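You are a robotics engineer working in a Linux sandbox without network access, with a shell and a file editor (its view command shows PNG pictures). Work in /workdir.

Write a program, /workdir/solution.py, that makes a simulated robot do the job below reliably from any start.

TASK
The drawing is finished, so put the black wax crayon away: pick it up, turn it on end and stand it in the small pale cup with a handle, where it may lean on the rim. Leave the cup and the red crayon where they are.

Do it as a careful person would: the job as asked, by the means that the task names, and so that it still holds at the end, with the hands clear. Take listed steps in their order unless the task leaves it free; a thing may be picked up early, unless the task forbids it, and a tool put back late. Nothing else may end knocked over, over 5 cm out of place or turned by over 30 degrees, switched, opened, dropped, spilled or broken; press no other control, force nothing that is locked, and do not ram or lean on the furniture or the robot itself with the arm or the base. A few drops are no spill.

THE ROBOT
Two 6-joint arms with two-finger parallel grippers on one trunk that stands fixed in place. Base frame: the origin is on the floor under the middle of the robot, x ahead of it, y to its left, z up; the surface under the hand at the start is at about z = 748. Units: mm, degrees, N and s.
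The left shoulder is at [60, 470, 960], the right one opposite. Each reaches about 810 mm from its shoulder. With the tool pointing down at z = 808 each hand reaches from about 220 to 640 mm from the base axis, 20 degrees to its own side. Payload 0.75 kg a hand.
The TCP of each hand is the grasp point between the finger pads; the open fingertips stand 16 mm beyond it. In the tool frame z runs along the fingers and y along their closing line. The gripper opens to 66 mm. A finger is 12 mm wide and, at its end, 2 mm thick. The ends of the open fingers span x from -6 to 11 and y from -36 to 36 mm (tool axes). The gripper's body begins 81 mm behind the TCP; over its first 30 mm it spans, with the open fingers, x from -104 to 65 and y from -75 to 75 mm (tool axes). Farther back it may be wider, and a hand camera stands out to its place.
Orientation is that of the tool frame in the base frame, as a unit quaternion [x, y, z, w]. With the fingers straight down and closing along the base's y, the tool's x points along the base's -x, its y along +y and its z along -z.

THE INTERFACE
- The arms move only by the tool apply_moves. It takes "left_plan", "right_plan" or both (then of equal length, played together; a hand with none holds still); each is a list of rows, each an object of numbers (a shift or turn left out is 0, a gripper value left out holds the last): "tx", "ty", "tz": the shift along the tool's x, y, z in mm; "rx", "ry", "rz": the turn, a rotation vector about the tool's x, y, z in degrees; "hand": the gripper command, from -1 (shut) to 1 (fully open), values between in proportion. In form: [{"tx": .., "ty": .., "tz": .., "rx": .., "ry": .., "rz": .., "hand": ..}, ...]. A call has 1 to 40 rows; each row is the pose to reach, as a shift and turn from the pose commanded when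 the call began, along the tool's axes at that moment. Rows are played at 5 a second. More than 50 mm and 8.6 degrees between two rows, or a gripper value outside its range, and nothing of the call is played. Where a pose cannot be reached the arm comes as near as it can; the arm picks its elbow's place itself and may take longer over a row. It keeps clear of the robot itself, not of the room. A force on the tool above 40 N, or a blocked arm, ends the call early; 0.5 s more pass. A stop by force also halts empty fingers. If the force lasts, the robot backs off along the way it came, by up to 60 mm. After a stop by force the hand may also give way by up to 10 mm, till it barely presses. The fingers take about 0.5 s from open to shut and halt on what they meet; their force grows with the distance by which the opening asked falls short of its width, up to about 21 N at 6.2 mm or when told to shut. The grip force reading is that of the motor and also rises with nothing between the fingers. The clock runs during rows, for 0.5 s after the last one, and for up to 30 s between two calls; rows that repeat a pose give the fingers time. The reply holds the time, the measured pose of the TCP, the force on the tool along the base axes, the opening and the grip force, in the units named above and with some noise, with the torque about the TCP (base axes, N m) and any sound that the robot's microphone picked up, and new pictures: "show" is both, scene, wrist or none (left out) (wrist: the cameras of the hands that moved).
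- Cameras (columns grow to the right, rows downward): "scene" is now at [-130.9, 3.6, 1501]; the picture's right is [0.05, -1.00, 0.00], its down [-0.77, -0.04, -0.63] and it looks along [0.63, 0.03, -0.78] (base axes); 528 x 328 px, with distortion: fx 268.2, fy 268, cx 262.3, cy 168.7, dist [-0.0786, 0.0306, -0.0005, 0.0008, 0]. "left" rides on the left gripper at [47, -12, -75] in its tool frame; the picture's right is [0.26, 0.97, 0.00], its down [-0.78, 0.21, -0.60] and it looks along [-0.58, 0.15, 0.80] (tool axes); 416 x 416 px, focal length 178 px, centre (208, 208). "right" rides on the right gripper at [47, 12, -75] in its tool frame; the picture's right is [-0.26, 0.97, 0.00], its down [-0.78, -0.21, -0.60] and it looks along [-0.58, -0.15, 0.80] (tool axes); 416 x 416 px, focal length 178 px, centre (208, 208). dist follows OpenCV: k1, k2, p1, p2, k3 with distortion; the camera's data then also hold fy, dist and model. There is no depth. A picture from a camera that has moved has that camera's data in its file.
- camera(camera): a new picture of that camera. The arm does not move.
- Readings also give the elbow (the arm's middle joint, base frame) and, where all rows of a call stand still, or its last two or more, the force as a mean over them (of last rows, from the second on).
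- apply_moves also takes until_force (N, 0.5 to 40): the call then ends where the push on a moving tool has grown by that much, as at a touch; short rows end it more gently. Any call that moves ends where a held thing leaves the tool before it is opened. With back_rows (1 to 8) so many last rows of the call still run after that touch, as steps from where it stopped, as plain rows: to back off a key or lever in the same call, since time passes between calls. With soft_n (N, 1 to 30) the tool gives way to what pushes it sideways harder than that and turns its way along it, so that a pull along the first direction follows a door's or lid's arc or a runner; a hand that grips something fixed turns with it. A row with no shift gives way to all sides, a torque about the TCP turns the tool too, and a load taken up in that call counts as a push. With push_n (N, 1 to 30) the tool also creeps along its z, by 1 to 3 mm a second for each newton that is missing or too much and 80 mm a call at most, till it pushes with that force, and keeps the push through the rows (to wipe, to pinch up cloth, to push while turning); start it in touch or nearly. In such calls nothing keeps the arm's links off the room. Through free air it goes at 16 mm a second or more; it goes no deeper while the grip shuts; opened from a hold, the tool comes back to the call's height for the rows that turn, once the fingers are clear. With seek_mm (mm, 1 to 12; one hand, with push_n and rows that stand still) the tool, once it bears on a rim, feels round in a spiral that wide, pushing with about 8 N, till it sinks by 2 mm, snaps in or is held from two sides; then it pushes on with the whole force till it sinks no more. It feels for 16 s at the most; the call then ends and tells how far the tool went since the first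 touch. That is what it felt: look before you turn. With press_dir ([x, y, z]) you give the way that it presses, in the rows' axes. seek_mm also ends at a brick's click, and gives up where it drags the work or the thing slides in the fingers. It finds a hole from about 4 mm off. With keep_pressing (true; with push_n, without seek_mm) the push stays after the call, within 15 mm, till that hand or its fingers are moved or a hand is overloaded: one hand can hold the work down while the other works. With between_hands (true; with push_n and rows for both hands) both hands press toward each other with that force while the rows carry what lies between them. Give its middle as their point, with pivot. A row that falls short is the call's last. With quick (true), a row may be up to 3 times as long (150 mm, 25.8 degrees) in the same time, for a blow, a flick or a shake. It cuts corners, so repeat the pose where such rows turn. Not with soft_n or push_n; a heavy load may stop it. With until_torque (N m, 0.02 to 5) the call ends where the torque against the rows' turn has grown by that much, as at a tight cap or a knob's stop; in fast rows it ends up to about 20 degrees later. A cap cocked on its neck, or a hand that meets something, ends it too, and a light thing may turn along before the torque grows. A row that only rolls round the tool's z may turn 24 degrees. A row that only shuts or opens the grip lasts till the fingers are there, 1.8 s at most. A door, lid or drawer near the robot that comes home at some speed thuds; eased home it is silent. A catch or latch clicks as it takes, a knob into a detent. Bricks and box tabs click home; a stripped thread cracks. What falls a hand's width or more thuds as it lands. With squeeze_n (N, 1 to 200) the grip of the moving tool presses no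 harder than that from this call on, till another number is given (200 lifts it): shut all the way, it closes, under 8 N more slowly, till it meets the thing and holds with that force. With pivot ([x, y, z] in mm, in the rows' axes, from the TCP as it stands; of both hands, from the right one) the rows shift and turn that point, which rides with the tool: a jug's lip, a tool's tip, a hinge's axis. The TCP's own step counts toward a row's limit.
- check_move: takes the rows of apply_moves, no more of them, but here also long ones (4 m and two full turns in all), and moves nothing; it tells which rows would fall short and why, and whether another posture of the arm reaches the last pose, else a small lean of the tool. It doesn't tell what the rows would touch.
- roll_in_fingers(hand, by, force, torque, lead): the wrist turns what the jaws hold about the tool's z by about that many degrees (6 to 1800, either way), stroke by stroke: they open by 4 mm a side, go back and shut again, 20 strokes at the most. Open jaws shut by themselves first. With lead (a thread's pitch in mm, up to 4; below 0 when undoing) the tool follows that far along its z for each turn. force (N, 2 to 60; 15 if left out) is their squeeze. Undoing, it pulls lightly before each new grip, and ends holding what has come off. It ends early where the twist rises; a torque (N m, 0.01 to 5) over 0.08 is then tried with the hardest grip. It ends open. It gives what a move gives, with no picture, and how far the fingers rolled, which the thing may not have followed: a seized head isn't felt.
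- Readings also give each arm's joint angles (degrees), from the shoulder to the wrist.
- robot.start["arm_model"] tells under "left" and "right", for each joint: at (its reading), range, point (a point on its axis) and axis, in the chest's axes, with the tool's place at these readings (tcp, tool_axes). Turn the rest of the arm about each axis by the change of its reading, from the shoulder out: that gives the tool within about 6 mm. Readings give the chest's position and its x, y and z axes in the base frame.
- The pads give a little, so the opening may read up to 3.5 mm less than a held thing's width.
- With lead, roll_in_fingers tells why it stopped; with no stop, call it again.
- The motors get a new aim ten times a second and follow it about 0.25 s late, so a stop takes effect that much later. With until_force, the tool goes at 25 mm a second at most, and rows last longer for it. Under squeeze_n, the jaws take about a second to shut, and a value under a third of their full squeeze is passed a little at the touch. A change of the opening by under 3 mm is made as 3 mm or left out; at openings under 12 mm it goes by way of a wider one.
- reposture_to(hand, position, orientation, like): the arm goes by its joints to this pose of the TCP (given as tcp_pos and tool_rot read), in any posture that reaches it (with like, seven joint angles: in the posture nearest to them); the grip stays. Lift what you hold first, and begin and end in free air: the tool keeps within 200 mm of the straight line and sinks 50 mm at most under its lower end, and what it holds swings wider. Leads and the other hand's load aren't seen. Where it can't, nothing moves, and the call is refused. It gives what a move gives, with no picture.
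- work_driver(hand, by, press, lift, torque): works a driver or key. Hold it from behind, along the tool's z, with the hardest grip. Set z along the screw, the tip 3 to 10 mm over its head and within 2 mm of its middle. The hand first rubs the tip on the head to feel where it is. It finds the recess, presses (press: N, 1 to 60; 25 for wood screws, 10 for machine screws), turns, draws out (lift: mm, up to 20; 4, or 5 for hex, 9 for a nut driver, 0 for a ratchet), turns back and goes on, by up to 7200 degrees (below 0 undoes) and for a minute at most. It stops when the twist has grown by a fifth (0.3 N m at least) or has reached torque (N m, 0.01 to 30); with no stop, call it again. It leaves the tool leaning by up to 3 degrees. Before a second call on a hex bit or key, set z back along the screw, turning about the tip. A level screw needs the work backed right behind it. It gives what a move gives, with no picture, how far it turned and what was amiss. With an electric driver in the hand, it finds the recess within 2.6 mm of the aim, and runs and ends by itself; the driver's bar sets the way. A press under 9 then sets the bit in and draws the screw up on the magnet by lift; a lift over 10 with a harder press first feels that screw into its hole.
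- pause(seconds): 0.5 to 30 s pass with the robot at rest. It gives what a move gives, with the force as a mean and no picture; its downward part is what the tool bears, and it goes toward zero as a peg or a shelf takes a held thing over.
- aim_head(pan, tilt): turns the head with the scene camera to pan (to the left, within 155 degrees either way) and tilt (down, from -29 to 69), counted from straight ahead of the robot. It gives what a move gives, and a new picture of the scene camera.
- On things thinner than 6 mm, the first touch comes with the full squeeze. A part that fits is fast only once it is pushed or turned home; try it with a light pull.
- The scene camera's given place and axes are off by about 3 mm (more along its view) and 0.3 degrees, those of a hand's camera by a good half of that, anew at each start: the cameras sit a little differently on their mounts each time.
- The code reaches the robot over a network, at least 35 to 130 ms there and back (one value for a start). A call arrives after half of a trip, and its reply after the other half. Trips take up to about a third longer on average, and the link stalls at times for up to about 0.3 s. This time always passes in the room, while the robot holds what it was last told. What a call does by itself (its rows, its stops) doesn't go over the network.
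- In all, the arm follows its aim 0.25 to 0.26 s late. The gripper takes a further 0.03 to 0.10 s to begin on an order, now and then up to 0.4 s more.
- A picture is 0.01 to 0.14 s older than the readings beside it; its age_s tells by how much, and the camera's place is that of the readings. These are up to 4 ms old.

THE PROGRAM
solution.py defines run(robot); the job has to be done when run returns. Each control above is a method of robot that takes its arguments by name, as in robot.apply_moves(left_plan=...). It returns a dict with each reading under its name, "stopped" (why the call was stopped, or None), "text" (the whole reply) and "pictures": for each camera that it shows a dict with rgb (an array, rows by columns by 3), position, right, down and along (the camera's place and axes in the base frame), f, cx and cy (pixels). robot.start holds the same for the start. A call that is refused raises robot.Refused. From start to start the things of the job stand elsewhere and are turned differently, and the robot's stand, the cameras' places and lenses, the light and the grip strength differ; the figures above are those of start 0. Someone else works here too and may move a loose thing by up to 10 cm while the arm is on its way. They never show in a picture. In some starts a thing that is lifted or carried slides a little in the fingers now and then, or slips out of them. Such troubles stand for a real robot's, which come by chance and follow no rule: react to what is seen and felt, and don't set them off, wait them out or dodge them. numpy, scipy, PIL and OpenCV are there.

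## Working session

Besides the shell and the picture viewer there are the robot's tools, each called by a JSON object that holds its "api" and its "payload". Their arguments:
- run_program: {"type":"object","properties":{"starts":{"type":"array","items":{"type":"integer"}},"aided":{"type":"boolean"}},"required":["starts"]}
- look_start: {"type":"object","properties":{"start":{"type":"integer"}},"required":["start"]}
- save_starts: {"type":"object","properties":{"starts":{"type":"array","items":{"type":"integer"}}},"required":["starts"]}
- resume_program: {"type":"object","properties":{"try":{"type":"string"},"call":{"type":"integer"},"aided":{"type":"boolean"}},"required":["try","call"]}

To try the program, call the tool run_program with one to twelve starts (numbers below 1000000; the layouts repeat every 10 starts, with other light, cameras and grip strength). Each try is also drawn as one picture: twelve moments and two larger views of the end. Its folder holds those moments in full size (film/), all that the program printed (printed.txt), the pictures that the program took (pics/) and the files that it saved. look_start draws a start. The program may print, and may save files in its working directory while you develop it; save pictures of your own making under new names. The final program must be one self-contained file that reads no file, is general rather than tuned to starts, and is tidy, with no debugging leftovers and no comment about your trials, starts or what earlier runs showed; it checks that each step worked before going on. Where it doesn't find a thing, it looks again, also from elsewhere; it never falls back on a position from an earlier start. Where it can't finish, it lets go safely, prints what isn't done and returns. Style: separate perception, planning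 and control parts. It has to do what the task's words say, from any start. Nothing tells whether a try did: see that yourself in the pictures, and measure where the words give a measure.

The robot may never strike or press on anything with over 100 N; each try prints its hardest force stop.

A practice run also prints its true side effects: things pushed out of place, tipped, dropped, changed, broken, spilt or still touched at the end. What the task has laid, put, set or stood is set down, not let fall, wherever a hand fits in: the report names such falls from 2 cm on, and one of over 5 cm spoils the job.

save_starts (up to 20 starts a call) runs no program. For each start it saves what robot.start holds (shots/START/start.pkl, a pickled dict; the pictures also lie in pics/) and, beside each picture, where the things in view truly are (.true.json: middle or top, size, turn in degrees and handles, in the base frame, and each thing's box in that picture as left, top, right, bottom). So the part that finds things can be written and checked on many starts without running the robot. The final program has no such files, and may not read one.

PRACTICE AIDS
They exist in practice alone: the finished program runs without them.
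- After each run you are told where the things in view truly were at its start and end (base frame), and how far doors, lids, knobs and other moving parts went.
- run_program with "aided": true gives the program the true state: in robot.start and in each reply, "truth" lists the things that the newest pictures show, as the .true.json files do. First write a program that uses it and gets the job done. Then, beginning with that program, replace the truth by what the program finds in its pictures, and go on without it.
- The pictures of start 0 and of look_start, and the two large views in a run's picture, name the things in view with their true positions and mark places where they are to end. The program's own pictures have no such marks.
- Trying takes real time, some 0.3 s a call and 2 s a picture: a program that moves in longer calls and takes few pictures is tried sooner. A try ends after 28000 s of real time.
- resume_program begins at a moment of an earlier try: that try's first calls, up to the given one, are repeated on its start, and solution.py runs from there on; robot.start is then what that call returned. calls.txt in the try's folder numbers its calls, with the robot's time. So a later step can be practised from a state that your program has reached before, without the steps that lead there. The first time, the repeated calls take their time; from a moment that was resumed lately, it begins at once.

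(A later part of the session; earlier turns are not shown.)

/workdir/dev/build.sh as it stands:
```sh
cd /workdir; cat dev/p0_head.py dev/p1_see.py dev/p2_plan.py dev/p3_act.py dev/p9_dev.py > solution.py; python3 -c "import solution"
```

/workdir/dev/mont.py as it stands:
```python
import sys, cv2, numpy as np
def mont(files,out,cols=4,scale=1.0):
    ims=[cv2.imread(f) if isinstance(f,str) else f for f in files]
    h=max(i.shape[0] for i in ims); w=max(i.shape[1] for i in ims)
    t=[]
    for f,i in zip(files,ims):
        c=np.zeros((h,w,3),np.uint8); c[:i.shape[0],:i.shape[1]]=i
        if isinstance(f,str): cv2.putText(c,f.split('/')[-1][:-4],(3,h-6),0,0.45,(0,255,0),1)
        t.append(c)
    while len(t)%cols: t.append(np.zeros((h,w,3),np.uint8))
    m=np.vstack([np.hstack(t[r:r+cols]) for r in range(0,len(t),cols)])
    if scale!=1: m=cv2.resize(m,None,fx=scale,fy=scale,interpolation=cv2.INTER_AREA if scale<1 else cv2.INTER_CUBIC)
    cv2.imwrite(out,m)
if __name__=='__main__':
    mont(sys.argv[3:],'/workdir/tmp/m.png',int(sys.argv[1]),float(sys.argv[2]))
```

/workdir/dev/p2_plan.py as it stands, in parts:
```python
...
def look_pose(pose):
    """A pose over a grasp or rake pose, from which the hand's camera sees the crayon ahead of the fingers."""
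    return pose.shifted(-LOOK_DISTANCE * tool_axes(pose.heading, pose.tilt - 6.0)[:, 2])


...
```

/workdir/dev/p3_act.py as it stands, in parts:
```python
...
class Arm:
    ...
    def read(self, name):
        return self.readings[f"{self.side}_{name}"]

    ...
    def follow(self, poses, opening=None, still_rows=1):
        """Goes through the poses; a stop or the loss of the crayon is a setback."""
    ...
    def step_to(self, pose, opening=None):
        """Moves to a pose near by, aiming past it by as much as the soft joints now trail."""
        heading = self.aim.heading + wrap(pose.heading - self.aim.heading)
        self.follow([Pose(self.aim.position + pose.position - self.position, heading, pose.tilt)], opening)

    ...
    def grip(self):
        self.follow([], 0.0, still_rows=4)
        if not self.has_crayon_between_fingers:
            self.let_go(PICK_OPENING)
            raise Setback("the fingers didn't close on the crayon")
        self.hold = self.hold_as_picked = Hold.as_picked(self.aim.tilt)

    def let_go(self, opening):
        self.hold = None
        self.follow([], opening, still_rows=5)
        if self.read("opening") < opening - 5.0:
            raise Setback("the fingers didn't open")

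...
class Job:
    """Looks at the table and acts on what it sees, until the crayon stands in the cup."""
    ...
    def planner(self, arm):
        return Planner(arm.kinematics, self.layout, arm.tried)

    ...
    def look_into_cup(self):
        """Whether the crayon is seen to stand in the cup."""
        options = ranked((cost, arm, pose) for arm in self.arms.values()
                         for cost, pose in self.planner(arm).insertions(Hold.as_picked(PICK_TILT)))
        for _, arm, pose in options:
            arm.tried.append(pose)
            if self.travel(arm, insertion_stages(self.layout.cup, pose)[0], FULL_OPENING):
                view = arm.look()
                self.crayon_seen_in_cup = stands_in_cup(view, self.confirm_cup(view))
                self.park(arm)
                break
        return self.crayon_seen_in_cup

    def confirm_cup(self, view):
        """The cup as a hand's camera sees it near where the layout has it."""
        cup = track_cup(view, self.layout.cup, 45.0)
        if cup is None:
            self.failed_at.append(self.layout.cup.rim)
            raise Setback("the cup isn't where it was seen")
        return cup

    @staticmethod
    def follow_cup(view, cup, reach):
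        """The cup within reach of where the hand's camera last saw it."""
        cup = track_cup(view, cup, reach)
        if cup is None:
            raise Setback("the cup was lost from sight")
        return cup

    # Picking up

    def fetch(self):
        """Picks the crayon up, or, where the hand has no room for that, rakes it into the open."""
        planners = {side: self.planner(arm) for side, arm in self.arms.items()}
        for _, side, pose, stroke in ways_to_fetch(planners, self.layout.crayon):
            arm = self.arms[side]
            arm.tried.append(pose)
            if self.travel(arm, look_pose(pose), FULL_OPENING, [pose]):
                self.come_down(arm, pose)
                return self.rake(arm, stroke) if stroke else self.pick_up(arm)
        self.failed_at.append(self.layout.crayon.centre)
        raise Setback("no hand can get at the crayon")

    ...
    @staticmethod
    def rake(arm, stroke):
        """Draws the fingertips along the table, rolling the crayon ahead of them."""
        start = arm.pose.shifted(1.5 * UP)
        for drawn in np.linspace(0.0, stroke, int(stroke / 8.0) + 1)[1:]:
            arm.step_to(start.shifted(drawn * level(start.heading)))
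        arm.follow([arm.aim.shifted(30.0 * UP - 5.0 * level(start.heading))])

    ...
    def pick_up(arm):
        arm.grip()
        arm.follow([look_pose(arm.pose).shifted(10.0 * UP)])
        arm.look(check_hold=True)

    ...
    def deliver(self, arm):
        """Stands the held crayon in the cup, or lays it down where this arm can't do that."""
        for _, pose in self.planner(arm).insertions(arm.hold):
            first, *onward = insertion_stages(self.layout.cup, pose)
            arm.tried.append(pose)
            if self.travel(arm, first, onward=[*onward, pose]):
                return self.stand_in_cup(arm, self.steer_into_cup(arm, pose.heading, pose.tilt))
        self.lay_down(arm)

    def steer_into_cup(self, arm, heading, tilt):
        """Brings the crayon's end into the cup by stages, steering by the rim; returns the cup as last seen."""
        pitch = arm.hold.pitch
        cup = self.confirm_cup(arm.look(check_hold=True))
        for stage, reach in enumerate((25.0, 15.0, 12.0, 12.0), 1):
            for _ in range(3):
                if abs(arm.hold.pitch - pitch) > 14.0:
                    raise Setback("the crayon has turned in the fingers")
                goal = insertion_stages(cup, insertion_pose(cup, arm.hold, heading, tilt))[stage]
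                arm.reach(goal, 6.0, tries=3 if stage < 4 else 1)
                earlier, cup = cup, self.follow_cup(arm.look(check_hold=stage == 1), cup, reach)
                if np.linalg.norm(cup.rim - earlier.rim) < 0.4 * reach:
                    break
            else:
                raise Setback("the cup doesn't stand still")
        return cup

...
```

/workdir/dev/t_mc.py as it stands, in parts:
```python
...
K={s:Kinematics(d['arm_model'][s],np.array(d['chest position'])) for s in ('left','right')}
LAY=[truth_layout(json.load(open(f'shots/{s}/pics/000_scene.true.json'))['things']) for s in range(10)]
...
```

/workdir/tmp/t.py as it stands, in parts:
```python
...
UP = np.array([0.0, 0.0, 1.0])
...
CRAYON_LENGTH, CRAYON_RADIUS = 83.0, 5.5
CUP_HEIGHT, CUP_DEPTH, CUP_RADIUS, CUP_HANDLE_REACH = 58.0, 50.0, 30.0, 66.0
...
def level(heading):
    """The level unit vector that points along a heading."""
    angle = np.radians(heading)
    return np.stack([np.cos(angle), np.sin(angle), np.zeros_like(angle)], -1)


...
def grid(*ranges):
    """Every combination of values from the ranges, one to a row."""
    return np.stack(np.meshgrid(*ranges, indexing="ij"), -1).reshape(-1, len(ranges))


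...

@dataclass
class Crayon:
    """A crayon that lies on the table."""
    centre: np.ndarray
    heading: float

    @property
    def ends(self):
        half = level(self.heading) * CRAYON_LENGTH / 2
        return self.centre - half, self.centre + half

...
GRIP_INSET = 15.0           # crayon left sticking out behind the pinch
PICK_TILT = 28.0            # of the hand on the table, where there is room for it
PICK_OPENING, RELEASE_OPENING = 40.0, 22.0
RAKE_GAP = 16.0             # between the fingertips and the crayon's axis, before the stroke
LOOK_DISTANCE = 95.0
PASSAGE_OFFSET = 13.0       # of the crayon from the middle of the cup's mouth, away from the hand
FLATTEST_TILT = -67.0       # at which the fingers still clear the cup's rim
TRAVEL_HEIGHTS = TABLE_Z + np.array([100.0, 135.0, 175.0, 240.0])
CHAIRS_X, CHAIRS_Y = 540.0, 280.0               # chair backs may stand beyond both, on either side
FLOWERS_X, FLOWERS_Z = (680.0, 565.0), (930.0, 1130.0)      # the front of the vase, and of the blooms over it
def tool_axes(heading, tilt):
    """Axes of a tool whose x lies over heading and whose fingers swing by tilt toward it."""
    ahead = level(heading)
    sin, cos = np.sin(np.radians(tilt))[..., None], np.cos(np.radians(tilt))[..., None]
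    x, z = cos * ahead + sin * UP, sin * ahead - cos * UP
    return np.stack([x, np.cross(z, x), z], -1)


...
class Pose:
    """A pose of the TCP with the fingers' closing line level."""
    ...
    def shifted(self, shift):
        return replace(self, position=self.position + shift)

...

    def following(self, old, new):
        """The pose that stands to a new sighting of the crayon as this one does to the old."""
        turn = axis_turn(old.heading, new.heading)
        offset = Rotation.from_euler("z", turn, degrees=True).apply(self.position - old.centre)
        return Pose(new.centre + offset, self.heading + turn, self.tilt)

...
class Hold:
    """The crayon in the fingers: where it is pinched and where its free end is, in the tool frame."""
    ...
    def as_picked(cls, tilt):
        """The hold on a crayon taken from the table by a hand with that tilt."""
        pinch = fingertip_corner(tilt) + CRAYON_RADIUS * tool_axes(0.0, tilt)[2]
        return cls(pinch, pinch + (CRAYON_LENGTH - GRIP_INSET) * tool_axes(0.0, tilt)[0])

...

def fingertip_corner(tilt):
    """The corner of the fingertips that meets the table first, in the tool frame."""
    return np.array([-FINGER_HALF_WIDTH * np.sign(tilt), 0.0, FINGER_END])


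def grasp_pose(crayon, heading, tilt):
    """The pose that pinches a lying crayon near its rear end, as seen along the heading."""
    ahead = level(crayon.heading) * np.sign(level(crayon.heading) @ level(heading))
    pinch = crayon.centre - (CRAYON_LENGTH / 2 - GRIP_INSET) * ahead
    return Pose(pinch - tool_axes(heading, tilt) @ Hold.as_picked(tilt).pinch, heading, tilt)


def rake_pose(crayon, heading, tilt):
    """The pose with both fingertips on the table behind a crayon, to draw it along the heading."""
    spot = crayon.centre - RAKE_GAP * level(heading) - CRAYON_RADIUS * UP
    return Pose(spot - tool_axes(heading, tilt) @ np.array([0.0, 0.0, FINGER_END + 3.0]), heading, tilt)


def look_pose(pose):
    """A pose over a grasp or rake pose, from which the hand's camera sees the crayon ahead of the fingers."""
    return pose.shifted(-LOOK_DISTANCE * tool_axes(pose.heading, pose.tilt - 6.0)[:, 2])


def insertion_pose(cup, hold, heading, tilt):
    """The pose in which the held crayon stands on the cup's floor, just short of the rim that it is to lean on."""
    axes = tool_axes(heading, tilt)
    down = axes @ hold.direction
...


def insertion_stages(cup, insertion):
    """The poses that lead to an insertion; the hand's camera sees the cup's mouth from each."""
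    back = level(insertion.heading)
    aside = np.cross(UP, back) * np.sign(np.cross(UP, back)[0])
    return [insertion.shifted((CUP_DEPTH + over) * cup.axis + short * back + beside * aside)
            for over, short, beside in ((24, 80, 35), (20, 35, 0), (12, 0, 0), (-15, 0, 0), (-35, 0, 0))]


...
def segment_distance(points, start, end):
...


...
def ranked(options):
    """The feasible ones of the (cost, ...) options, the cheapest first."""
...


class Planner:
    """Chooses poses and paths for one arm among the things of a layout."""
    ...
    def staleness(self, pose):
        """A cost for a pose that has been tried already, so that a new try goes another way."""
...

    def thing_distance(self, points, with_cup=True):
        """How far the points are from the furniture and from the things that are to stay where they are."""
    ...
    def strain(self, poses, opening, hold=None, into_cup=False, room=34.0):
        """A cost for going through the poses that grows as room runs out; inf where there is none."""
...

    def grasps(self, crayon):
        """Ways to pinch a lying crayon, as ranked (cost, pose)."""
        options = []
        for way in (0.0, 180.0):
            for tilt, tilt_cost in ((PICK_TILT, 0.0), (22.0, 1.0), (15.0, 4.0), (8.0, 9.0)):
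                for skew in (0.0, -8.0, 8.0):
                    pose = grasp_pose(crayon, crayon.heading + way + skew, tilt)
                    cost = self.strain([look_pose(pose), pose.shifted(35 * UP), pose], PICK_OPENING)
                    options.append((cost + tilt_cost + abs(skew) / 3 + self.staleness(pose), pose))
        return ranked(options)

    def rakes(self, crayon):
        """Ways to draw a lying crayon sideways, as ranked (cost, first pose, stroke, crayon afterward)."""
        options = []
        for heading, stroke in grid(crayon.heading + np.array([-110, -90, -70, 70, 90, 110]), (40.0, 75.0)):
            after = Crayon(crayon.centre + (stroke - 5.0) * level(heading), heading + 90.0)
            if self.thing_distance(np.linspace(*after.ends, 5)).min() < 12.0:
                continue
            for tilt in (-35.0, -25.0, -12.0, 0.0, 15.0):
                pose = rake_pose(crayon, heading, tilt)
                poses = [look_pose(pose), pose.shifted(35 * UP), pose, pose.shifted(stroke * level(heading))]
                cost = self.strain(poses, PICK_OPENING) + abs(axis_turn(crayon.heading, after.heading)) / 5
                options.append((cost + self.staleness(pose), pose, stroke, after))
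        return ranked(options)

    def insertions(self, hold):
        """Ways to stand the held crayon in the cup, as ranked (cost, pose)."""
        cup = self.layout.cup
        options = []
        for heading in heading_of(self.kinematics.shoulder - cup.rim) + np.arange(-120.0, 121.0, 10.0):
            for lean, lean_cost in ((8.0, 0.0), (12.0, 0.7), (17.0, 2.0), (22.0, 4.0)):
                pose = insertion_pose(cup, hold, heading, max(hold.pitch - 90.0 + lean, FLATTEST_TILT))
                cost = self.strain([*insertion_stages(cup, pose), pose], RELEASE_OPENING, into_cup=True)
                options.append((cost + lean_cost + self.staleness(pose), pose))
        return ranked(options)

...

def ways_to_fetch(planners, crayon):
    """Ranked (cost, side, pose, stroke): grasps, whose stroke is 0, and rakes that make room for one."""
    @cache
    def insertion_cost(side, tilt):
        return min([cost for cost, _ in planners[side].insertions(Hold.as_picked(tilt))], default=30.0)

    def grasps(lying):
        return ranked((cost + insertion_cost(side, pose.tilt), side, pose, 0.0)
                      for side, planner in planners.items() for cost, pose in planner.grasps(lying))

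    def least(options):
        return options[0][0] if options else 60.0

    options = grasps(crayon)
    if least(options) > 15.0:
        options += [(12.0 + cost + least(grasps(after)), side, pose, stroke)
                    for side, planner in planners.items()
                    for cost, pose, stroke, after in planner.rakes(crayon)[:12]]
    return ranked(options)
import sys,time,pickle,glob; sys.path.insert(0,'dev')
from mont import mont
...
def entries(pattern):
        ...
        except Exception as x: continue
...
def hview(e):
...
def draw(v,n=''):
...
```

```bash
cd /workdir && for f in p1_see p2_plan p3_act; do cp dev/$f.py dev/${f}_v021.py; done && python3 - <<'E'
def sub(path, pairs):
    s=open(path).read()
    for a,b in pairs:
        assert s.count(a)==1,(path,a,s.count(a))
        s=s.replace(a,b)
    open(path,'w').write(s)
sub('dev/p2_plan.py',[
('''FLATTEST_TILT = -67.0       # at which the fingers still clear the cup's rim
''','''FLATTEST_TILT = -67.0       # at which the fingers still clear the cup's rim
SIGHTING_TILT = -50.0       # the flattest at which the hand's camera sees enough of the rim from over it
'''),
('''    def following(self, old, new):
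''','''    def tilted_about(self, point, tilt):
        """The pose with another tilt that leaves a point of the tool frame where it is."""
        return Pose(self.position + (self.axes - tool_axes(self.heading, tilt)) @ point, self.heading, tilt)

    def following(self, old, new):
'''),
('''def insertion_stages(cup, insertion):
''','''def insertion_stages(cup, hold, insertion):
'''),
('''    return [insertion.shifted((CUP_DEPTH + over) * cup.axis + short * back + beside * aside)
            for over, short, beside in ((24, 80, 35), (20, 35, 0), (12, 0, 0), (-15, 0, 0), (-35, 0, 0))]
''','''    sighting = insertion.tilted_about(hold.end, max(insertion.tilt, SIGHTING_TILT))
    return [(sighting if over > 0 else insertion).shifted((CUP_DEPTH + over) * cup.axis + short * back + off * aside)
            for over, short, off in ((24, 80, 35), (20, 35, 0), (12, 0, 0), (-15, 0, 0), (-35, 0, 0))]
'''),
("[*insertion_stages(cup, pose), pose]","[*insertion_stages(cup, hold, pose), pose]"),
('''    def grasps(self, crayon):
''','''    def can_lift(self, crayon, grasp):
        """Whether the crayon rises from that grasp without catching on anything, such as the cup's handle."""
        lift = np.linspace(0.15, 1.0, 7)[:, None] * (look_pose(grasp).position - grasp.position)
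        return self.thing_distance(np.linspace(*crayon.ends, 9)[:, None] + lift).min() > CRAYON_RADIUS

    def grasps(self, crayon):
'''),
('''                    options.append((cost + tilt_cost + abs(skew) / 3 + self.staleness(pose), pose))
''','''                    if self.can_lift(crayon, pose):
                        options.append((cost + tilt_cost + abs(skew) / 3 + self.staleness(pose), pose))
'''),
])
sub('dev/p3_act.py',[
('''        options = ranked((cost, arm, pose) for arm in self.arms.values()
                         for cost, pose in self.planner(arm).insertions(Hold.as_picked(PICK_TILT)))
''','''        hold = Hold.as_picked(PICK_TILT)
        options = ranked((cost, arm, pose) for arm in self.arms.values()
                         for cost, pose in self.planner(arm).insertions(hold))
'''),
("insertion_stages(self.layout.cup, pose)[0]","insertion_stages(self.layout.cup, hold, pose)[0]"),
("first, *onward = insertion_stages(self.layout.cup, pose)","first, *onward = insertion_stages(self.layout.cup, arm.hold, pose)"),
("insertion_stages(cup, insertion_pose(cup, arm.hold, heading, tilt))[stage]","insertion_stages(cup, arm.hold, insertion_pose(cup, arm.hold, heading, tilt))[stage]"),
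])
E
sed -n 1,11p dev/t_mc.py > dev/t_base.py; sed -i '$d' dev/t_base.py; tail -2 dev/t_base.py
cat > dev/t_mc3.py <<'E'
from multiprocessing import Pool
def one(i):
    rng=np.random.default_rng(i); L=LAY[i%10]
    while True:
        c=Crayon(np.r_[L.cup.rim[:2],753.5]+rng.uniform(40,110)*level(rng.uniform(0,360)),rng.uniform(0,180))
        if segment_distance(np.r_[L.cup.rim[:2],753.5],*c.ends)>33 and min(e[0] for e in c.ends)>170: break
    L=replace(L,crayon=c); planners={s:Planner(k,L) for s,k in K.items()}
    W=ways_to_fetch(planners,c)
    kind='none' if not W else 'grasp' if not W[0][3] else 'shift' if W[0][0]<60 else 'shift?'
    return kind,i,c.centre,round(c.heading),L.cup.rim,round(segment_distance(np.r_[L.cup.rim[:2],753.5],*c.ends))
R=Pool(8).map(one,range(int(sys.argv[1])))
print(collections.Counter(r[0] for r in R))
for r in R:
    if r[0]=='none': print(*r)
E
nproc; cat dev/p0_head.py dev/p1_see.py dev/p2_plan.py dev/t_base.py dev/t_mc3.py > tmp/t.py && time OMP_NUM_THREADS=1 OPENBLAS_NUM_THREADS=1 python3 tmp/t.py 200
```

```text
K={s:Kinematics(d['arm_model'][s],np.array(d['chest position'])) for s in ('left','right')}
LAY=[truth_layout(json.load(open(f'shots/{s}/pics/000_scene.true.json'))['things']) for s in range(10)]
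2
Counter({'grasp': 139, 'shift': 30, 'none': 29, 'shift?': 2})
none 8 [419. 205. 754.] 57 [356. 210. 806.] 56
none 11 [199.  45. 754.] 108 [248.  45. 806.] 46
none 12 [441. 333. 754.] 34 [387. 352. 806.] 46
none 21 [217.  11. 754.] 177 [248.  45. 806.] 36
none 24 [225.  45. 754.] 103 [277.  10. 806.] 43
none 30 [364. 140. 754.] 17 [415. 116. 806.] 38
none 32 [341. 330. 754.] 68 [387. 352. 806.] 34
none 39 [255.  99. 754.] 24 [328. 117. 806.] 35
none 49 [274.  81. 754.] 71 [328. 117. 806.] 41
none 57 [236. 149. 754.] 28 [286. 110. 806.] 58
none 58 [401. 168. 754.] 44 [356. 210. 806.] 62
none 62 [386. 269. 754.] 141 [387. 352. 806.] 65
none 63 [537. -16. 754.] 35 [458. -12. 806.] 53
none 74 [197. -24. 754.] 94 [277.  10. 806.] 82
none 75 [407. 136. 754.] 120 [376.  91. 806.] 50
none 77 [259. 168. 754.] 70 [286. 110. 806.] 45
none 78 [416. 175. 754.] 93 [356. 210. 806.] 58
none 89 [338.  37. 754.] 132 [328. 117. 806.] 52
none 97 [207. 146. 754.] 94 [286. 110. 806.] 77
none 102 [343. 326. 754.] 148 [387. 352. 806.] 45
none 107 [201. 122. 754.] 90 [286. 110. 806.] 84
none 131 [179.  -6. 754.] 96 [248.  45. 806.] 73
none 143 [526. -22. 754.] 91 [458. -12. 806.] 68
none 162 [484. 355. 754.] 107 [387. 352. 806.] 93
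none 168 [413. 224. 754.] 147 [356. 210. 806.] 43
none 169 [334.  44. 754.] 83 [328. 117. 806.] 34
none 173 [413. -14. 754.] 50 [458. -12. 806.] 33
none 182 [402. 293. 754.] 52 [387. 352. 806.] 48
none 187 [252. 157. 754.] 91 [286. 110. 806.] 34
real	1m44.559s
user	3m21.601s
sys	0m0.199s
```

```bash
cd /workdir && python3 - <<'E'
def sub(path, pairs):
    s=open(path).read()
    for a,b in pairs:
        assert s.count(a)==1,(path,a,s.count(a))
        s=s.replace(a,b)
    open(path,'w').write(s)
s=open('dev/p2_plan.py').read()
old_rakes=s[s.index("    def rakes(self, crayon):"):s.index("    def insertions(self, hold):")]
old_ways=s[s.index("def ways_to_fetch"):]
sub('dev/p2_plan.py',[
('''def fingertip_corner(tilt):
''','''@dataclass
class Stroke:
    """A move of the fingertips along the table, toward the hand's heading, that takes the crayon into the open."""
    length: float
    pinched: bool
    outcome: Crayon


def fingertip_corner(tilt):
'''),
('''def grasp_pose(crayon, heading, tilt):
    """The pose that pinches a lying crayon near its rear end, as seen along the heading."""
    ahead = level(crayon.heading) * np.sign(level(crayon.heading) @ level(heading))
    pinch = crayon.centre - (CRAYON_LENGTH / 2 - GRIP_INSET) * ahead
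''','''def grasp_pose(crayon, heading, tilt, end=-1.0):
    """The pose that pinches a lying crayon near its rear (-1) or front (1) end, as seen along the heading."""
    ahead = level(crayon.heading) * np.sign(level(crayon.heading) @ level(heading))
    pinch = crayon.centre + end * (CRAYON_LENGTH / 2 - GRIP_INSET) * ahead
'''),
(old_rakes,'''    def stroke_cost(self, pose, stroke):
        if self.thing_distance(np.linspace(*stroke.outcome.ends, 5)).min() < 12.0:
            return np.inf
        poses = [look_pose(pose), pose.shifted(35 * UP), pose, pose.shifted(stroke.length * level(pose.heading))]
        return self.strain(poses, PICK_OPENING) + self.staleness(pose)

    def rakes(self, crayon):
        """Ways to roll a lying crayon sideways with the open fingers, as ranked (cost, pose, stroke)."""
        options = []
        for side, skew, length, tilt in grid((-90, 90), (-20, 0, 20), STROKE_LENGTHS, STROKE_TILTS):
            heading = crayon.heading + side + skew
            pose = rake_pose(crayon, heading, tilt)
            stroke = Stroke(length, False, Crayon(crayon.centre + (length - 5.0) * level(heading), heading + 90.0))
            options.append((self.stroke_cost(pose, stroke) + abs(skew) / 5, pose, stroke))
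        return ranked(options)

    def drags(self, crayon):
        """Ways to pinch a lying crayon by one end and pull it out lengthwise, as ranked (cost, pose, stroke)."""
        options = []
        for way, end, length, tilt in grid((0, 180), (-1, 1), STROKE_LENGTHS, STROKE_TILTS):
            pose = grasp_pose(crayon, crayon.heading + way, tilt, end)
            outcome = replace(crayon, centre=crayon.centre + end * length * level(pose.heading))
            stroke = Stroke(end * length, True, outcome)
            options.append((self.stroke_cost(pose, stroke), pose, stroke))
        return ranked(options)

'''),
(old_ways,'''def ways_to_fetch(planners, crayon):
    """Ranked (cost, side, pose, stroke): grasps, whose stroke is None, and strokes that make room for one."""
    @cache
    def insertion_cost(side, tilt):
        return min([cost for cost, _ in planners[side].insertions(Hold.as_picked(tilt))], default=30.0)

    def grasps(lying):
        return ranked((cost + insertion_cost(side, pose.tilt), side, pose, None)
                      for side, planner in planners.items() for cost, pose in planner.grasps(lying))

    def least(options):
        return options[0][0] if options else 60.0

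    options = grasps(crayon)
    if least(options) > 15.0:
        options += [(12.0 + cost + least(grasps(stroke.outcome)), side, pose, stroke)
                    for side, planner in planners.items()
                    for cost, pose, stroke in planner.rakes(crayon)[:12] + planner.drags(crayon)[:6]]
    return ranked(options)
'''),
('''LOOK_DISTANCE = 95.0
''','''STROKE_LENGTHS, STROKE_TILTS = (40.0, 75.0), (-35.0, -25.0, -12.0, 0.0, 15.0)
LOOK_DISTANCE = 95.0
'''),
])
E
sed -i "s/'shift' if W\[0\]\[0\]<60 else 'shift?'/('drag' if W[0][3].pinched else 'rake')+('' if W[0][0]<60 else '?')/" dev/t_mc3.py
cat >> dev/t_mc3.py <<'E'
E
sed -i 's/Pool(8)/Pool(2)/' dev/t_mc3.py
cat dev/p0_head.py dev/p1_see.py dev/p2_plan.py dev/t_base.py dev/t_mc3.py > tmp/t.py && time OMP_NUM_THREADS=1 OPENBLAS_NUM_THREADS=1 python3 tmp/t.py 200
```

```text
Counter({'grasp': 139, 'rake': 29, 'drag': 15, 'none': 14, 'drag?': 3})
none 11 [199.  45. 754.] 108 [248.  45. 806.] 46
none 12 [441. 333. 754.] 34 [387. 352. 806.] 46
none 21 [217.  11. 754.] 177 [248.  45. 806.] 36
none 24 [225.  45. 754.] 103 [277.  10. 806.] 43
none 39 [255.  99. 754.] 24 [328. 117. 806.] 35
none 57 [236. 149. 754.] 28 [286. 110. 806.] 58
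none 63 [537. -16. 754.] 35 [458. -12. 806.] 53
none 74 [197. -24. 754.] 94 [277.  10. 806.] 82
none 97 [207. 146. 754.] 94 [286. 110. 806.] 77
none 107 [201. 122. 754.] 90 [286. 110. 806.] 84
none 131 [179.  -6. 754.] 96 [248.  45. 806.] 73
none 162 [484. 355. 754.] 107 [387. 352. 806.] 93
none 168 [413. 224. 754.] 147 [356. 210. 806.] 43
none 182 [402. 293. 754.] 52 [387. 352. 806.] 48
real	1m56.734s
user	3m40.629s
sys	0m0.164s
```

```bash
cd /workdir && python3 - <<'E'
def sub(path, pairs):
    s=open(path).read()
    for a,b in pairs:
        assert s.count(a)==1,(path,a,s.count(a))
        s=s.replace(a,b)
    open(path,'w').write(s)
s=open('dev/p3_act.py').read()
old=s[s.index("    def rake(arm, stroke):"):s.index("    @staticmethod\n    def pick_up(arm):")]
sub('dev/p3_act.py',[
(old,'''    def move_into_open(arm, stroke):
        """Draws the fingertips along the table, with the crayon between them or rolling ahead of them."""
        start, ahead = arm.pose.shifted(1.5 * UP), level(arm.aim.heading)
        if stroke.pinched:
            arm.grip()
        try:
            for drawn in np.linspace(0.0, stroke.length, int(abs(stroke.length) / 8.0) + 1)[1:]:
                arm.step_to(start.shifted(drawn * ahead))
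        finally:
            arm.let_go(PICK_OPENING)
        arm.follow([arm.aim.shifted(30.0 * UP - 5.0 * ahead)])

'''),
("return self.rake(arm, stroke) if stroke else self.pick_up(arm)","return self.pick_up(arm) if stroke is None else self.move_into_open(arm, stroke)"),
("where the hand has no room for that, rakes it into the open","where there is no room for that, moves it into the open"),
])
sub('dev/p2_plan.py',[
('"""A pose over a grasp or rake pose, from which the hand\'s camera sees the crayon ahead of the fingers."""','"""A pose over one on the table, from which the hand\'s camera sees the crayon there."""'),
('''    def stroke_cost(self, pose, stroke):
''','''    def stroke_cost(self, pose, stroke):
        """The cost of coming down at a pose and making a stroke from there."""
'''),
])
E
sh dev/build.sh; sed -n 28,40p runs/021_start59/calls.txt
```

```text
28 40.7 s camera
29 43.5 s apply_moves
30 43.8 s check_move
31 48.2 s apply_moves
32 49.2 s aim_head
33 51.9 s aim_head
34 54.5 s aim_head
35 57.2 s aim_head
36 58.9 s aim_head
37 59.8 s check_move
38 64.8 s apply_moves
39 64.9 s camera
40 67.4 s check_move
```

{"api": "resume_program", "payload": {"try": "021_start59", "call": 31, "aided": true}}

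```text
start 59: the program ran to its end; ended at 148 s after 81 calls; force stops 0; side effects: none; picture: runs/022_start59/film.png
truly, at the start (base frame, mm): wax crayon middle [306.0, -14.0, 753.0], turned -14.0 degrees; espresso cup top [328.0, 117.0, 755.0], turned -92.0 degrees; espresso cup middle [327.0, 100.0, 777.0], turned -92.0 degrees; wax crayon middle [309.0, -301.0, 753.0], turned -170.0 degrees
truly, at the end (base frame, mm): wax crayon middle [320.0, 107.0, 793.0], turned 171.0 degrees; espresso cup top [328.0, 117.0, 755.0], turned -92.0 degrees; wax crayon middle [309.0, -301.0, 753.0], turned -170.0 degrees; espresso cup middle [327.0, 100.0, 777.0], turned -92.0 degrees
The black crayon stands in the cup.
```

```bash
cd /workdir && grep -vE "touch_down|check_move" runs/022_start59/trace.txt | cut -c1-230; cat dev/p0_head.py dev/p1_see.py dev/p2_plan.py dev/t_log.py > tmp/t.py; cat >> tmp/t.py <<'E'
ims=[]
for n,e in entries('runs/022_start59'):
    if e['call']=='camera':
        v,P,R=hview(e); ims.append(draw(v,n))
mont(ims[:16],'tmp/m.png',5,0.75)
E
python3 tmp/t.py
```

```text
1 aim_head survey None 49.2 ([295.0, 47.0, 754.0], -52.0, 154) ([328.0, 117.0, 755.0], -92.0, None)
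3 apply_moves travel<fetch left 55.0 15 [281.9  49.  858.2] F [-9.7 16.1  1.8] o 65.9
4 camera look<come_down<fetch left None cr [291.7  53.2 753.5] -132 ([295.0, 47.0, 754.0], -52.0, 154) ([328.0, 117.0, 755.0], -92.0, None)
5 apply_moves reach<come_down<fetch left 56.5 4 [277.   39.1 799. ] F [-9.4 15.7  4.2] o 40.2
6 camera look<come_down<fetch left None cr [295.7  58.1 739. ] 42 ([295.0, 47.0, 754.0], -52.0, 154) ([328.0, 117.0, 755.0], -92.0, None)
7 apply_moves reach<come_down<fetch left 57.7 2 [276.1  36.2 791. ] F [-8.6 15.9  4.6] o 40.2
8 camera look<come_down<fetch left None cr [296.8  54.4 751.6] 42 ([295.0, 47.0, 754.0], -52.0, 154) ([328.0, 117.0, 755.0], -92.0, None)
9 apply_moves reach<come_down<fetch left 58.8 2 [276.   35.2 779.6] F [-9.4 15.1  5.5] o 40.2
18 apply_moves grip<move_into_open<fetch left 69.7 4 [277.1  32.4 766.6] F [-3.   7.9  6.2] o 6.2
19 apply_moves move_into_open<fetch left 70.6 2 [271.   29.  766.5] F [-8.7 15.3  3.3] o 6.2
20 apply_moves move_into_open<fetch left 71.6 2 [266.1  20.8 768.9] F [-9.9 17.4  4. ] o 6.2
21 apply_moves move_into_open<fetch left 72.6 2 [259.1  16.4 768. ] F [-7.7 16.9  4.8] o 6.2
22 apply_moves move_into_open<fetch left 73.5 2 [253.6  11.3 768.1] F [-8.9 17.5  4. ] o 6.2
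23 apply_moves move_into_open<fetch left 74.5 2 [248.3   5.6 769.5] F [-8.6 18.3  3.3] o 6.2
24 apply_moves let_go<move_into_open<fetch left 76.3 5 [247.6   4.5 769.5] F [-5.3  9.5  4.2] o 40.2
25 apply_moves move_into_open<fetch left 77.5 3 [246.8  12.4 778.2] F [ 1.5 -4.2 -9.7] o 40.2
26 apply_moves park left 78.6 3 [247.2  11.8 835.7] F [-2.1  2.4 -9.2] o 40.2
28 apply_moves travel<park left 82.8 17 [318.3 431.9 994.7] F [ 5.3 -2.1 -6.2] o 40.2
29 aim_head survey None 83.8 ([270.0, 21.0, 753.0], -51.0, 165) ([328.0, 117.0, 755.0], -92.0, None)
31 apply_moves travel<fetch left 89.1 16 [285.9  42.3 859.4] F [-10.6  18.1   0.6] o 65.9
32 camera look<come_down<fetch left None cr [264.5  20.  753.5] -140 ([270.0, 21.0, 753.0], -51.0, 165) ([328.0, 117.0, 755.0], -92.0, None)
33 apply_moves reach<come_down<fetch left 90.4 3 [287.7  39.7 808.9] F [ 2.8 -3.8  4.6] o 40.2
34 apply_moves reach<come_down<fetch left 91.4 2 [287.4  44.  802.6] F [ 3.  -4.4  5.3] o 40.2
35 camera look<come_down<fetch left None cr [270.4  29.8 744.4] 41 ([270.0, 21.0, 753.0], -51.0, 165) ([328.0, 117.0, 755.0], -92.0, None)
36 apply_moves reach<come_down<fetch left 92.5 2 [287.9  46.1 788.5] F [-6.6  8.5  4.2] o 40.2
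37 camera look<come_down<fetch left None cr [272.6  27.2 752.3] 41 ([270.0, 21.0, 753.0], -51.0, 165) ([328.0, 117.0, 755.0], -92.0, None)
38 apply_moves reach<come_down<fetch left 93.6 2 [290.9  42.1 774.4] F [-10.5  15.7   4.1] o 40.2
45 apply_moves grip<pick_up<fetch left 102.2 4 [292.1  40.  765.8] F [-2.6  4.9  5.4] o 9.4
46 apply_moves pick_up<fetch left 103.8 5 [289.8  48.  850.2] F [ 0.5 -1.9 -9.6] o 9.4
47 camera look<pick_up<fetch left None ([270.0, 28.0, 837.0], -51.0, 166) ([328.0, 117.0, 755.0], -92.0, None)
49 apply_moves travel<deliver left 108.2 17 [337.5 102.1 911.5] F [  9.6 -17.3  -1.7] o 9.4
50 apply_moves travel<deliver left 112.0 16 [377.1 152.1 896.8] F [ 4.1 -1.3  5.5] o 9.4
51 camera look<steer_into_cup<deliver left None ([375.0, 156.0, 864.0], 167.0, 125) ([328.0, 117.0, 755.0], -92.0, None)
52 apply_moves reach<steer_into_cup<deliver left 114.2 3 [338.7 131.2 885.4] F [15.3 -6.8 -6.5] o 9.4
53 apply_moves reach<steer_into_cup<deliver left 115.2 2 [336.4 129.5 897.2] F [ -1.5   1.1 -10.9] o 9.4
54 camera look<steer_into_cup<deliver left None cup [332.9 116.3 821.7] ([333.0, 134.0, 865.0], 167.0, 126) ([328.0, 117.0, 755.0], -92.0, None)
55 apply_moves reach<steer_into_cup<deliver left 117.3 3 [323.7  91.3 900.2] F [-11.5  10.4   3.3] o 9.4
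56 apply_moves reach<steer_into_cup<deliver left 118.3 2 [326.3  88.6 888.5] F [-0.2  2.7  5.4] o 9.4
57 camera look<steer_into_cup<deliver left None cup [329.9 112.8 814.6] ([324.0, 93.0, 856.0], 167.0, 125) ([328.0, 117.0, 755.0], -92.0, None)
58 apply_moves reach<steer_into_cup<deliver left 120.3 4 [329.4 104.  866.9] F [ 2.7 -3.2  5. ] o 9.4
59 camera look<steer_into_cup<deliver left None cup [330.  113.2 815.7] ([319.0, 101.0, 831.0], 169.0, 109) ([328.0, 117.0, 755.0], -92.0, None)
60 apply_moves reach<steer_into_cup<deliver left 122.0 2 [334.2 112.  865.7] F [-5.3  1.5  5.6] o 9.4
61 camera look<steer_into_cup<deliver left None cup [336.3 116.  817.7] ([323.0, 110.0, 830.0], 169.0, 109) ([328.0, 117.0, 755.0], -92.0, None)
62 apply_moves reach<steer_into_cup<deliver left 123.8 2 [332.6 112.5 846.7] F [-11.3   8.4   6.8] o 9.4
63 camera look<steer_into_cup<deliver left None cup [336.6 115.5 818. ] ([321.0, 110.0, 811.0], 169.0, 109) ([328.0, 117.0, 755.0], -92.0, None)
74 apply_moves let_go<stand_in_cup<deliver left 137.8 5 [334.1 111.  828. ] F [-1.5  1.1  1.3] o 21.4
75 apply_moves reach<stand_in_cup<deliver left 138.8 2 [334.5 111.4 843. ] F [ 11.9  -7.7 -11.7] o 21.4
76 apply_moves reach<stand_in_cup<deliver left 139.8 2 [334.8 111.2 852.8] F [ 12.5  -7.4 -10.6] o 21.4
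77 apply_moves reach<stand_in_cup<deliver left 141.0 3 [349.9 147.1 876.7] F [13.  -7.4 -9.7] o 21.4
78 camera look<stand_in_cup<deliver left None cup [338.  115.9 818.4] ([320.0, 107.0, 793.0], 171.0, 114) ([328.0, 117.0, 755.0], -92.0, None)
80 apply_moves travel<park left 147.0 23 [ 316.5  432.9 1000.6] F [-11.9   0.1  -7.5] o 21.4
81 aim_head survey None 148.1 ([320.0, 107.0, 793.0], 171.0, 114) ([328.0, 117.0, 755.0], -92.0, None)
```

View /workdir/tmp/m.png

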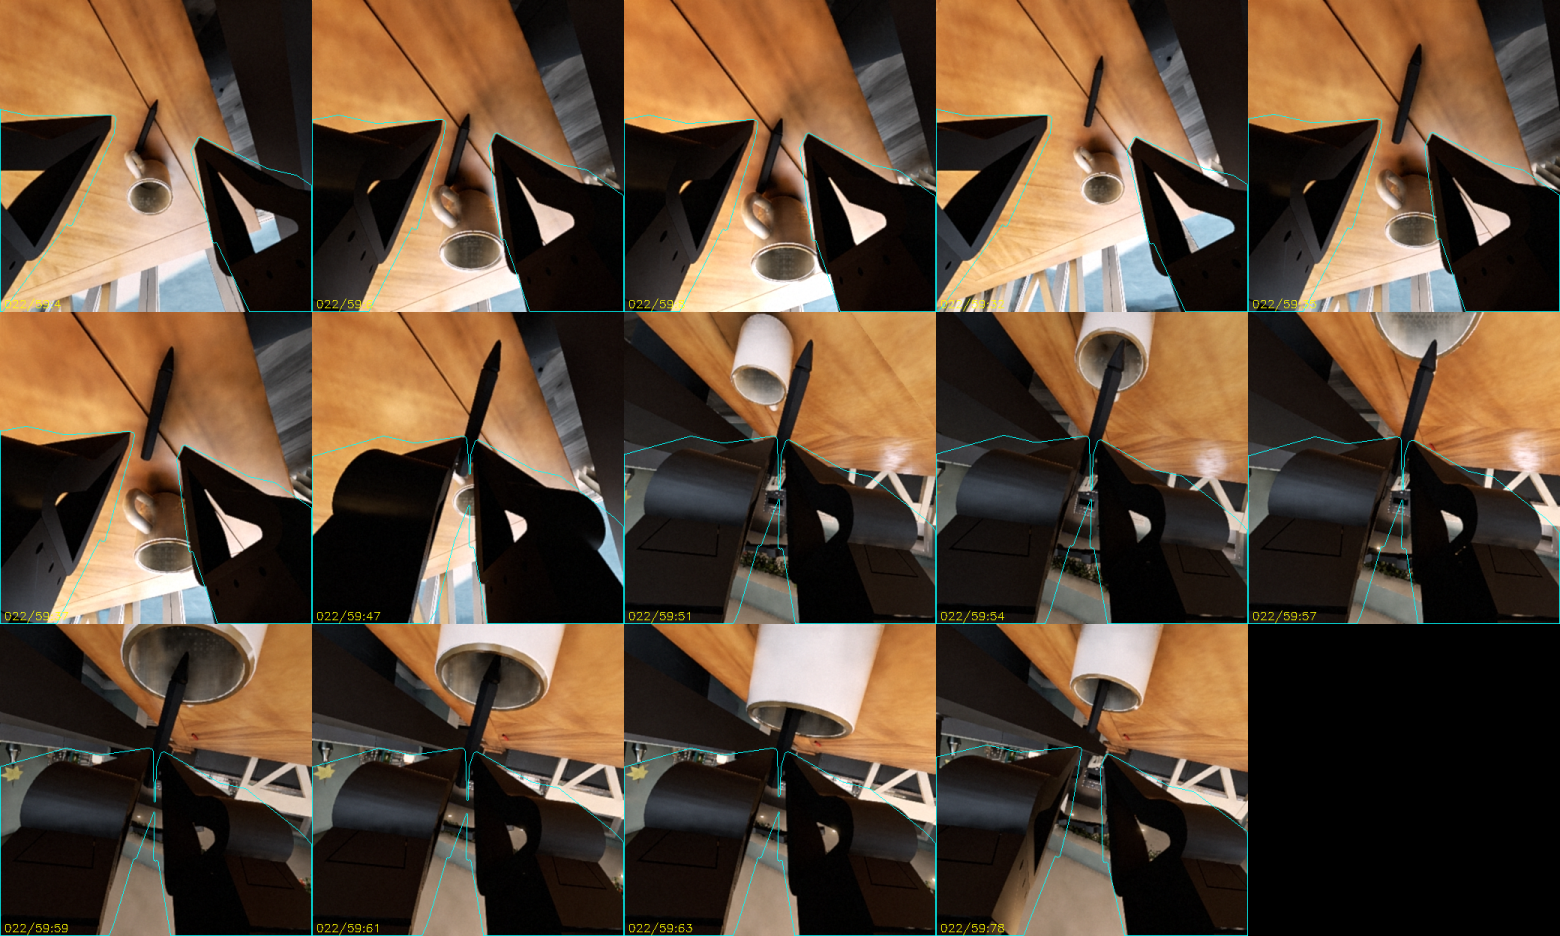

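```bash
cd /workdir && python3 - <<'E'
def sub(path, pairs):
    s=open(path).read()
    for a,b in pairs:
        assert s.count(a)==1,(path,a,s.count(a))
        s=s.replace(a,b)
    open(path,'w').write(s)
sub('dev/p2_plan.py',[
('''def grasp_pose(crayon, heading, tilt, end=-1.0):
    """The pose that pinches a lying crayon near its rear (-1) or front (1) end, as seen along the heading."""
''','''def grasp_pose(crayon, heading, tilt, offset=GRIP_INSET - CRAYON_LENGTH / 2):
    """The pose that pinches a lying crayon that far ahead of its middle, as seen along the heading."""
'''),
("    pinch = crayon.centre + end * (CRAYON_LENGTH / 2 - GRIP_INSET) * ahead\n","    pinch = crayon.centre + offset * ahead\n"),
("grasp_pose(crayon, crayon.heading + way, tilt, end)","grasp_pose(crayon, crayon.heading + way, tilt, end * CRAYON_LENGTH / 4)"),
])
E
cat > dev/p8_drag.py <<'E'


_ways = ways_to_fetch
_state = dict(dragged=False)
_move = Job.move_into_open
def _moved(arm, stroke):
    _state['dragged'] = True; print('HOOK stroke', stroke.length, stroke.pinched, round(arm.aim.tilt)); _move(arm, stroke)
Job.move_into_open = staticmethod(_moved)
def ways_to_fetch(planners, crayon):
    pick = int(abs(crayon.centre[0] * 1000))
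    if not _state['dragged']:
        sign = 1 if pick % 2 else -1
        o = ranked((c, side, pose, st) for side, p in planners.items() for c, pose, st in p.drags(crayon)
                   if st.length * sign > 0 and st.outcome.centre[0] > 250)
        if o: return o
    o = _ways(planners, crayon)
    low = [w for w in o if w[3] is None and w[2].tilt <= (8 if pick % 2 else 15) and w[0] < 25]
    if low: print('HOOK tilt', low[0][2].tilt)
    return low or o
E
cat dev/p0_head.py dev/p1_see.py dev/p2_plan.py dev/p3_act.py dev/p8_drag.py dev/p9_dev.py > solution.py; python3 -c "import solution"
```

```text
(no output)
```

{"api": "run_program", "payload": {"starts": [110,111,112,113,114,115,116,117,118,119], "aided": true}}

```text
start 110: the program ran to its end; ended at 119 s after 95 calls; force stops 0; side effects: none; picture: runs/023_start110/film.png
truly, at the start (base frame, mm): wax crayon middle [301.0, -27.0, 753.0], turned 77.0 degrees; espresso cup top [415.0, 116.0, 755.0], turned 92.0 degrees; espresso cup middle [414.0, 134.0, 777.0], turned 92.0 degrees; wax crayon middle [340.0, -318.0, 753.0], turned -170.0 degrees; mixed bouquet middle [771.0, 10.0, 1038.0], turned 90.0 degrees
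truly, at the end (base frame, mm): wax crayon middle [426.0, 130.0, 796.0], turned 134.0 degrees; espresso cup top [415.0, 116.0, 755.0], turned 92.0 degrees; wax crayon middle [340.0, -318.0, 753.0], turned -170.0 degrees; espresso cup middle [414.0, 134.0, 777.0], turned 92.0 degrees
HOOK stroke 40.0 True 0
HOOK tilt 15.0
The black crayon stands in the cup.

start 111: the program ran to its end; ended at 134 s after 103 calls; force stops 0; side effects: none; picture: runs/023_start111/film.png
truly, at the start (base frame, mm): wax crayon middle [376.0, -103.0, 753.0], turned 47.0 degrees; espresso cup top [248.0, 45.0, 755.0], turned -120.0 degrees; wax crayon middle [343.0, -301.0, 753.0], turned -170.0 degrees; espresso cup middle [239.0, 30.0, 777.0], turned -120.0 degrees
truly, at the end (base frame, mm): wax crayon middle [246.0, 61.0, 795.0], turned -163.0 degrees; espresso cup top [248.0, 46.0, 755.0], turned -121.0 degrees; wax crayon middle [343.0, -301.0, 753.0], turned -170.0 degrees
Looking again: the crayon isn't where it was seen.
HOOK stroke 40.0 True 0
HOOK tilt 15.0
The black crayon stands in the cup.

start 112: the program ran to its end; ended at 89 s after 64 calls; force stops 0; side effects: none; picture: runs/023_start112/film.png
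truly, at the start (base frame, mm): wax crayon middle [457.0, 59.0, 753.0], turned -11.0 degrees; espresso cup top [387.0, 352.0, 755.0], turned -103.0 degrees; wax crayon middle [340.0, -78.0, 753.0], turned -170.0 degrees; espresso cup middle [383.0, 335.0, 777.0], turned -103.0 degrees
truly, at the end (base frame, mm): wax crayon middle [387.0, 349.0, 788.0], turned 154.0 degrees; espresso cup top [386.0, 353.0, 755.0], turned -103.0 degrees; espresso cup middle [382.0, 336.0, 777.0], turned -103.0 degrees; wax crayon middle [340.0, -78.0, 753.0], turned -170.0 degrees
Looking again: the crayon isn't where it was seen.
The black crayon stands in the cup.

start 113: the program ran to its end; ended at 106 s after 85 calls; force stops 0; side effects: none; picture: runs/023_start113/film.png
truly, at the start (base frame, mm): wax crayon middle [307.0, -81.0, 753.0], turned -111.0 degrees; espresso cup top [458.0, -12.0, 755.0], turned -63.0 degrees; espresso cup middle [466.0, -27.0, 777.0], turned -63.0 degrees; wax crayon middle [471.0, -251.0, 753.0], turned -170.0 degrees
truly, at the end (base frame, mm): wax crayon middle [474.0, -12.0, 796.0], turned 8.0 degrees; espresso cup top [458.0, -12.0, 755.0], turned -63.0 degrees; wax crayon middle [471.0, -251.0, 753.0], turned -170.0 degrees
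HOOK stroke 40.0 True -12
HOOK tilt 15.0
The black crayon stands in the cup.

start 114: the program ran to its end; ended at 98 s after 87 calls; force stops 0; side effects: none; picture: runs/023_start114/film.png
truly, at the start (base frame, mm): wax crayon middle [330.0, -246.0, 753.0], turned -69.0 degrees; espresso cup top [277.0, 10.0, 755.0], turned -150.0 degrees; wax crayon middle [340.0, -328.0, 753.0], turned -170.0 degrees; espresso cup middle [262.0, 1.0, 777.0], turned -150.0 degrees; mixed bouquet middle [771.0, -40.0, 1038.0], turned 90.0 degrees
truly, at the end (base frame, mm): wax crayon middle [273.0, 26.0, 796.0], turned -94.0 degrees; espresso cup top [277.0, 10.0, 755.0], turned -150.0 degrees; wax crayon middle [340.0, -328.0, 753.0], turned -170.0 degrees
Looking again: the crayon isn't where it was seen.
HOOK stroke 40.0 True 0
HOOK tilt 8.0
The black crayon stands in the cup.

start 115: the program ran to its end; ended at 69 s after 55 calls; force stops 0; side effects: none; picture: runs/023_start115/film.png
truly, at the start (base frame, mm): wax crayon middle [270.0, 131.0, 753.0], turned 34.0 degrees; espresso cup top [376.0, 91.0, 755.0], turned 24.0 degrees; wax crayon middle [340.0, -92.0, 753.0], turned -170.0 degrees; espresso cup middle [392.0, 98.0, 777.0], turned 24.0 degrees
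truly, at the end (base frame, mm): wax crayon middle [375.0, 76.0, 794.0], turned -5.0 degrees; espresso cup middle [392.0, 98.0, 777.0], turned 24.0 degrees; wax crayon middle [340.0, -92.0, 753.0], turned -170.0 degrees
HOOK tilt 8.0
The black crayon stands in the cup.

start 116: the program ran to its end; ended at 101 s after 80 calls; force stops 0; side effects: none; picture: runs/023_start116/film.png
truly, at the start (base frame, mm): wax crayon middle [269.0, -49.0, 753.0], turned 60.0 degrees; espresso cup top [403.0, 84.0, 755.0], turned 22.0 degrees; espresso cup middle [419.0, 90.0, 777.0], turned 22.0 degrees; wax crayon middle [390.0, -165.0, 753.0], turned -170.0 degrees
truly, at the end (base frame, mm): wax crayon middle [418.0, 91.0, 795.0], turned 106.0 degrees; espresso cup top [403.0, 84.0, 755.0], turned 22.0 degrees; wax crayon middle [390.0, -165.0, 753.0], turned -170.0 degrees; espresso cup middle [419.0, 90.0, 777.0], turned 22.0 degrees
HOOK stroke 40.0 True -25
HOOK tilt 8.0
The black crayon stands in the cup.

start 117: the program ran to its end; ended at 167 s after 119 calls; force stops 0; side effects: none; picture: runs/023_start117/film.png
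truly, at the start (base frame, mm): wax crayon middle [384.0, -207.0, 753.0], turned 124.0 degrees; espresso cup top [286.0, 110.0, 755.0], turned 147.0 degrees; wax crayon middle [340.0, -293.0, 753.0], turned -170.0 degrees; espresso cup middle [271.0, 120.0, 777.0], turned 147.0 degrees
truly, at the end (base frame, mm): wax crayon middle [283.0, 128.0, 795.0], turned -63.0 degrees; espresso cup top [287.0, 111.0, 755.0], turned 148.0 degrees; wax crayon middle [340.0, -293.0, 753.0], turned -170.0 degrees; espresso cup middle [272.0, 121.0, 777.0], turned 148.0 degrees
Looking again: the crayon isn't where it was seen.
HOOK stroke 40.0 True -25
HOOK tilt 15.0
HOOK tilt 8.0
Looking again: the crayon isn't where it was seen.
HOOK tilt 15.0
Looking again: the crayon isn't where it was seen.
The black crayon stands in the cup.

start 118: the program ran to its end; ended at 121 s after 88 calls; force stops 0; side effects: none; picture: runs/023_start118/film.png
truly, at the start (base frame, mm): wax crayon middle [375.0, 50.0, 753.0], turned -135.0 degrees; espresso cup top [356.0, 210.0, 755.0], turned -19.0 degrees; wax crayon middle [340.0, -52.0, 753.0], turned -170.0 degrees; espresso cup middle [373.0, 204.0, 777.0], turned -19.0 degrees; cut glass vase middle [770.0, -5.0, 866.0], turned 90.0 degrees
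truly, at the end (base frame, mm): wax crayon middle [353.0, 194.0, 795.0], turned -55.0 degrees; espresso cup middle [373.0, 204.0, 777.0], turned -19.0 degrees
Looking again: the crayon isn't where it was seen.
HOOK stroke 40.0 True 0
HOOK tilt 15.0
The black crayon stands in the cup.

start 119: the program ran to its end; ended at 102 s after 80 calls; force stops 0; side effects: none; picture: runs/023_start119/film.png
truly, at the start (base frame, mm): wax crayon middle [306.0, -14.0, 753.0], turned -14.0 degrees; espresso cup top [328.0, 117.0, 755.0], turned -92.0 degrees; espresso cup middle [327.0, 100.0, 777.0], turned -92.0 degrees; wax crayon middle [309.0, -301.0, 753.0], turned -170.0 degrees; cut glass vase middle [820.0, -105.0, 866.0], turned 90.0 degrees
truly, at the end (base frame, mm): wax crayon middle [339.0, 126.0, 794.0], turned -128.0 degrees; espresso cup top [328.0, 117.0, 755.0], turned -92.0 degrees; wax crayon middle [309.0, -301.0, 753.0], turned -170.0 degrees; espresso cup middle [327.0, 100.0, 777.0], turned -92.0 degrees
HOOK stroke -40.0 True 15
HOOK tilt 15.0
The black crayon stands in the cup.
```

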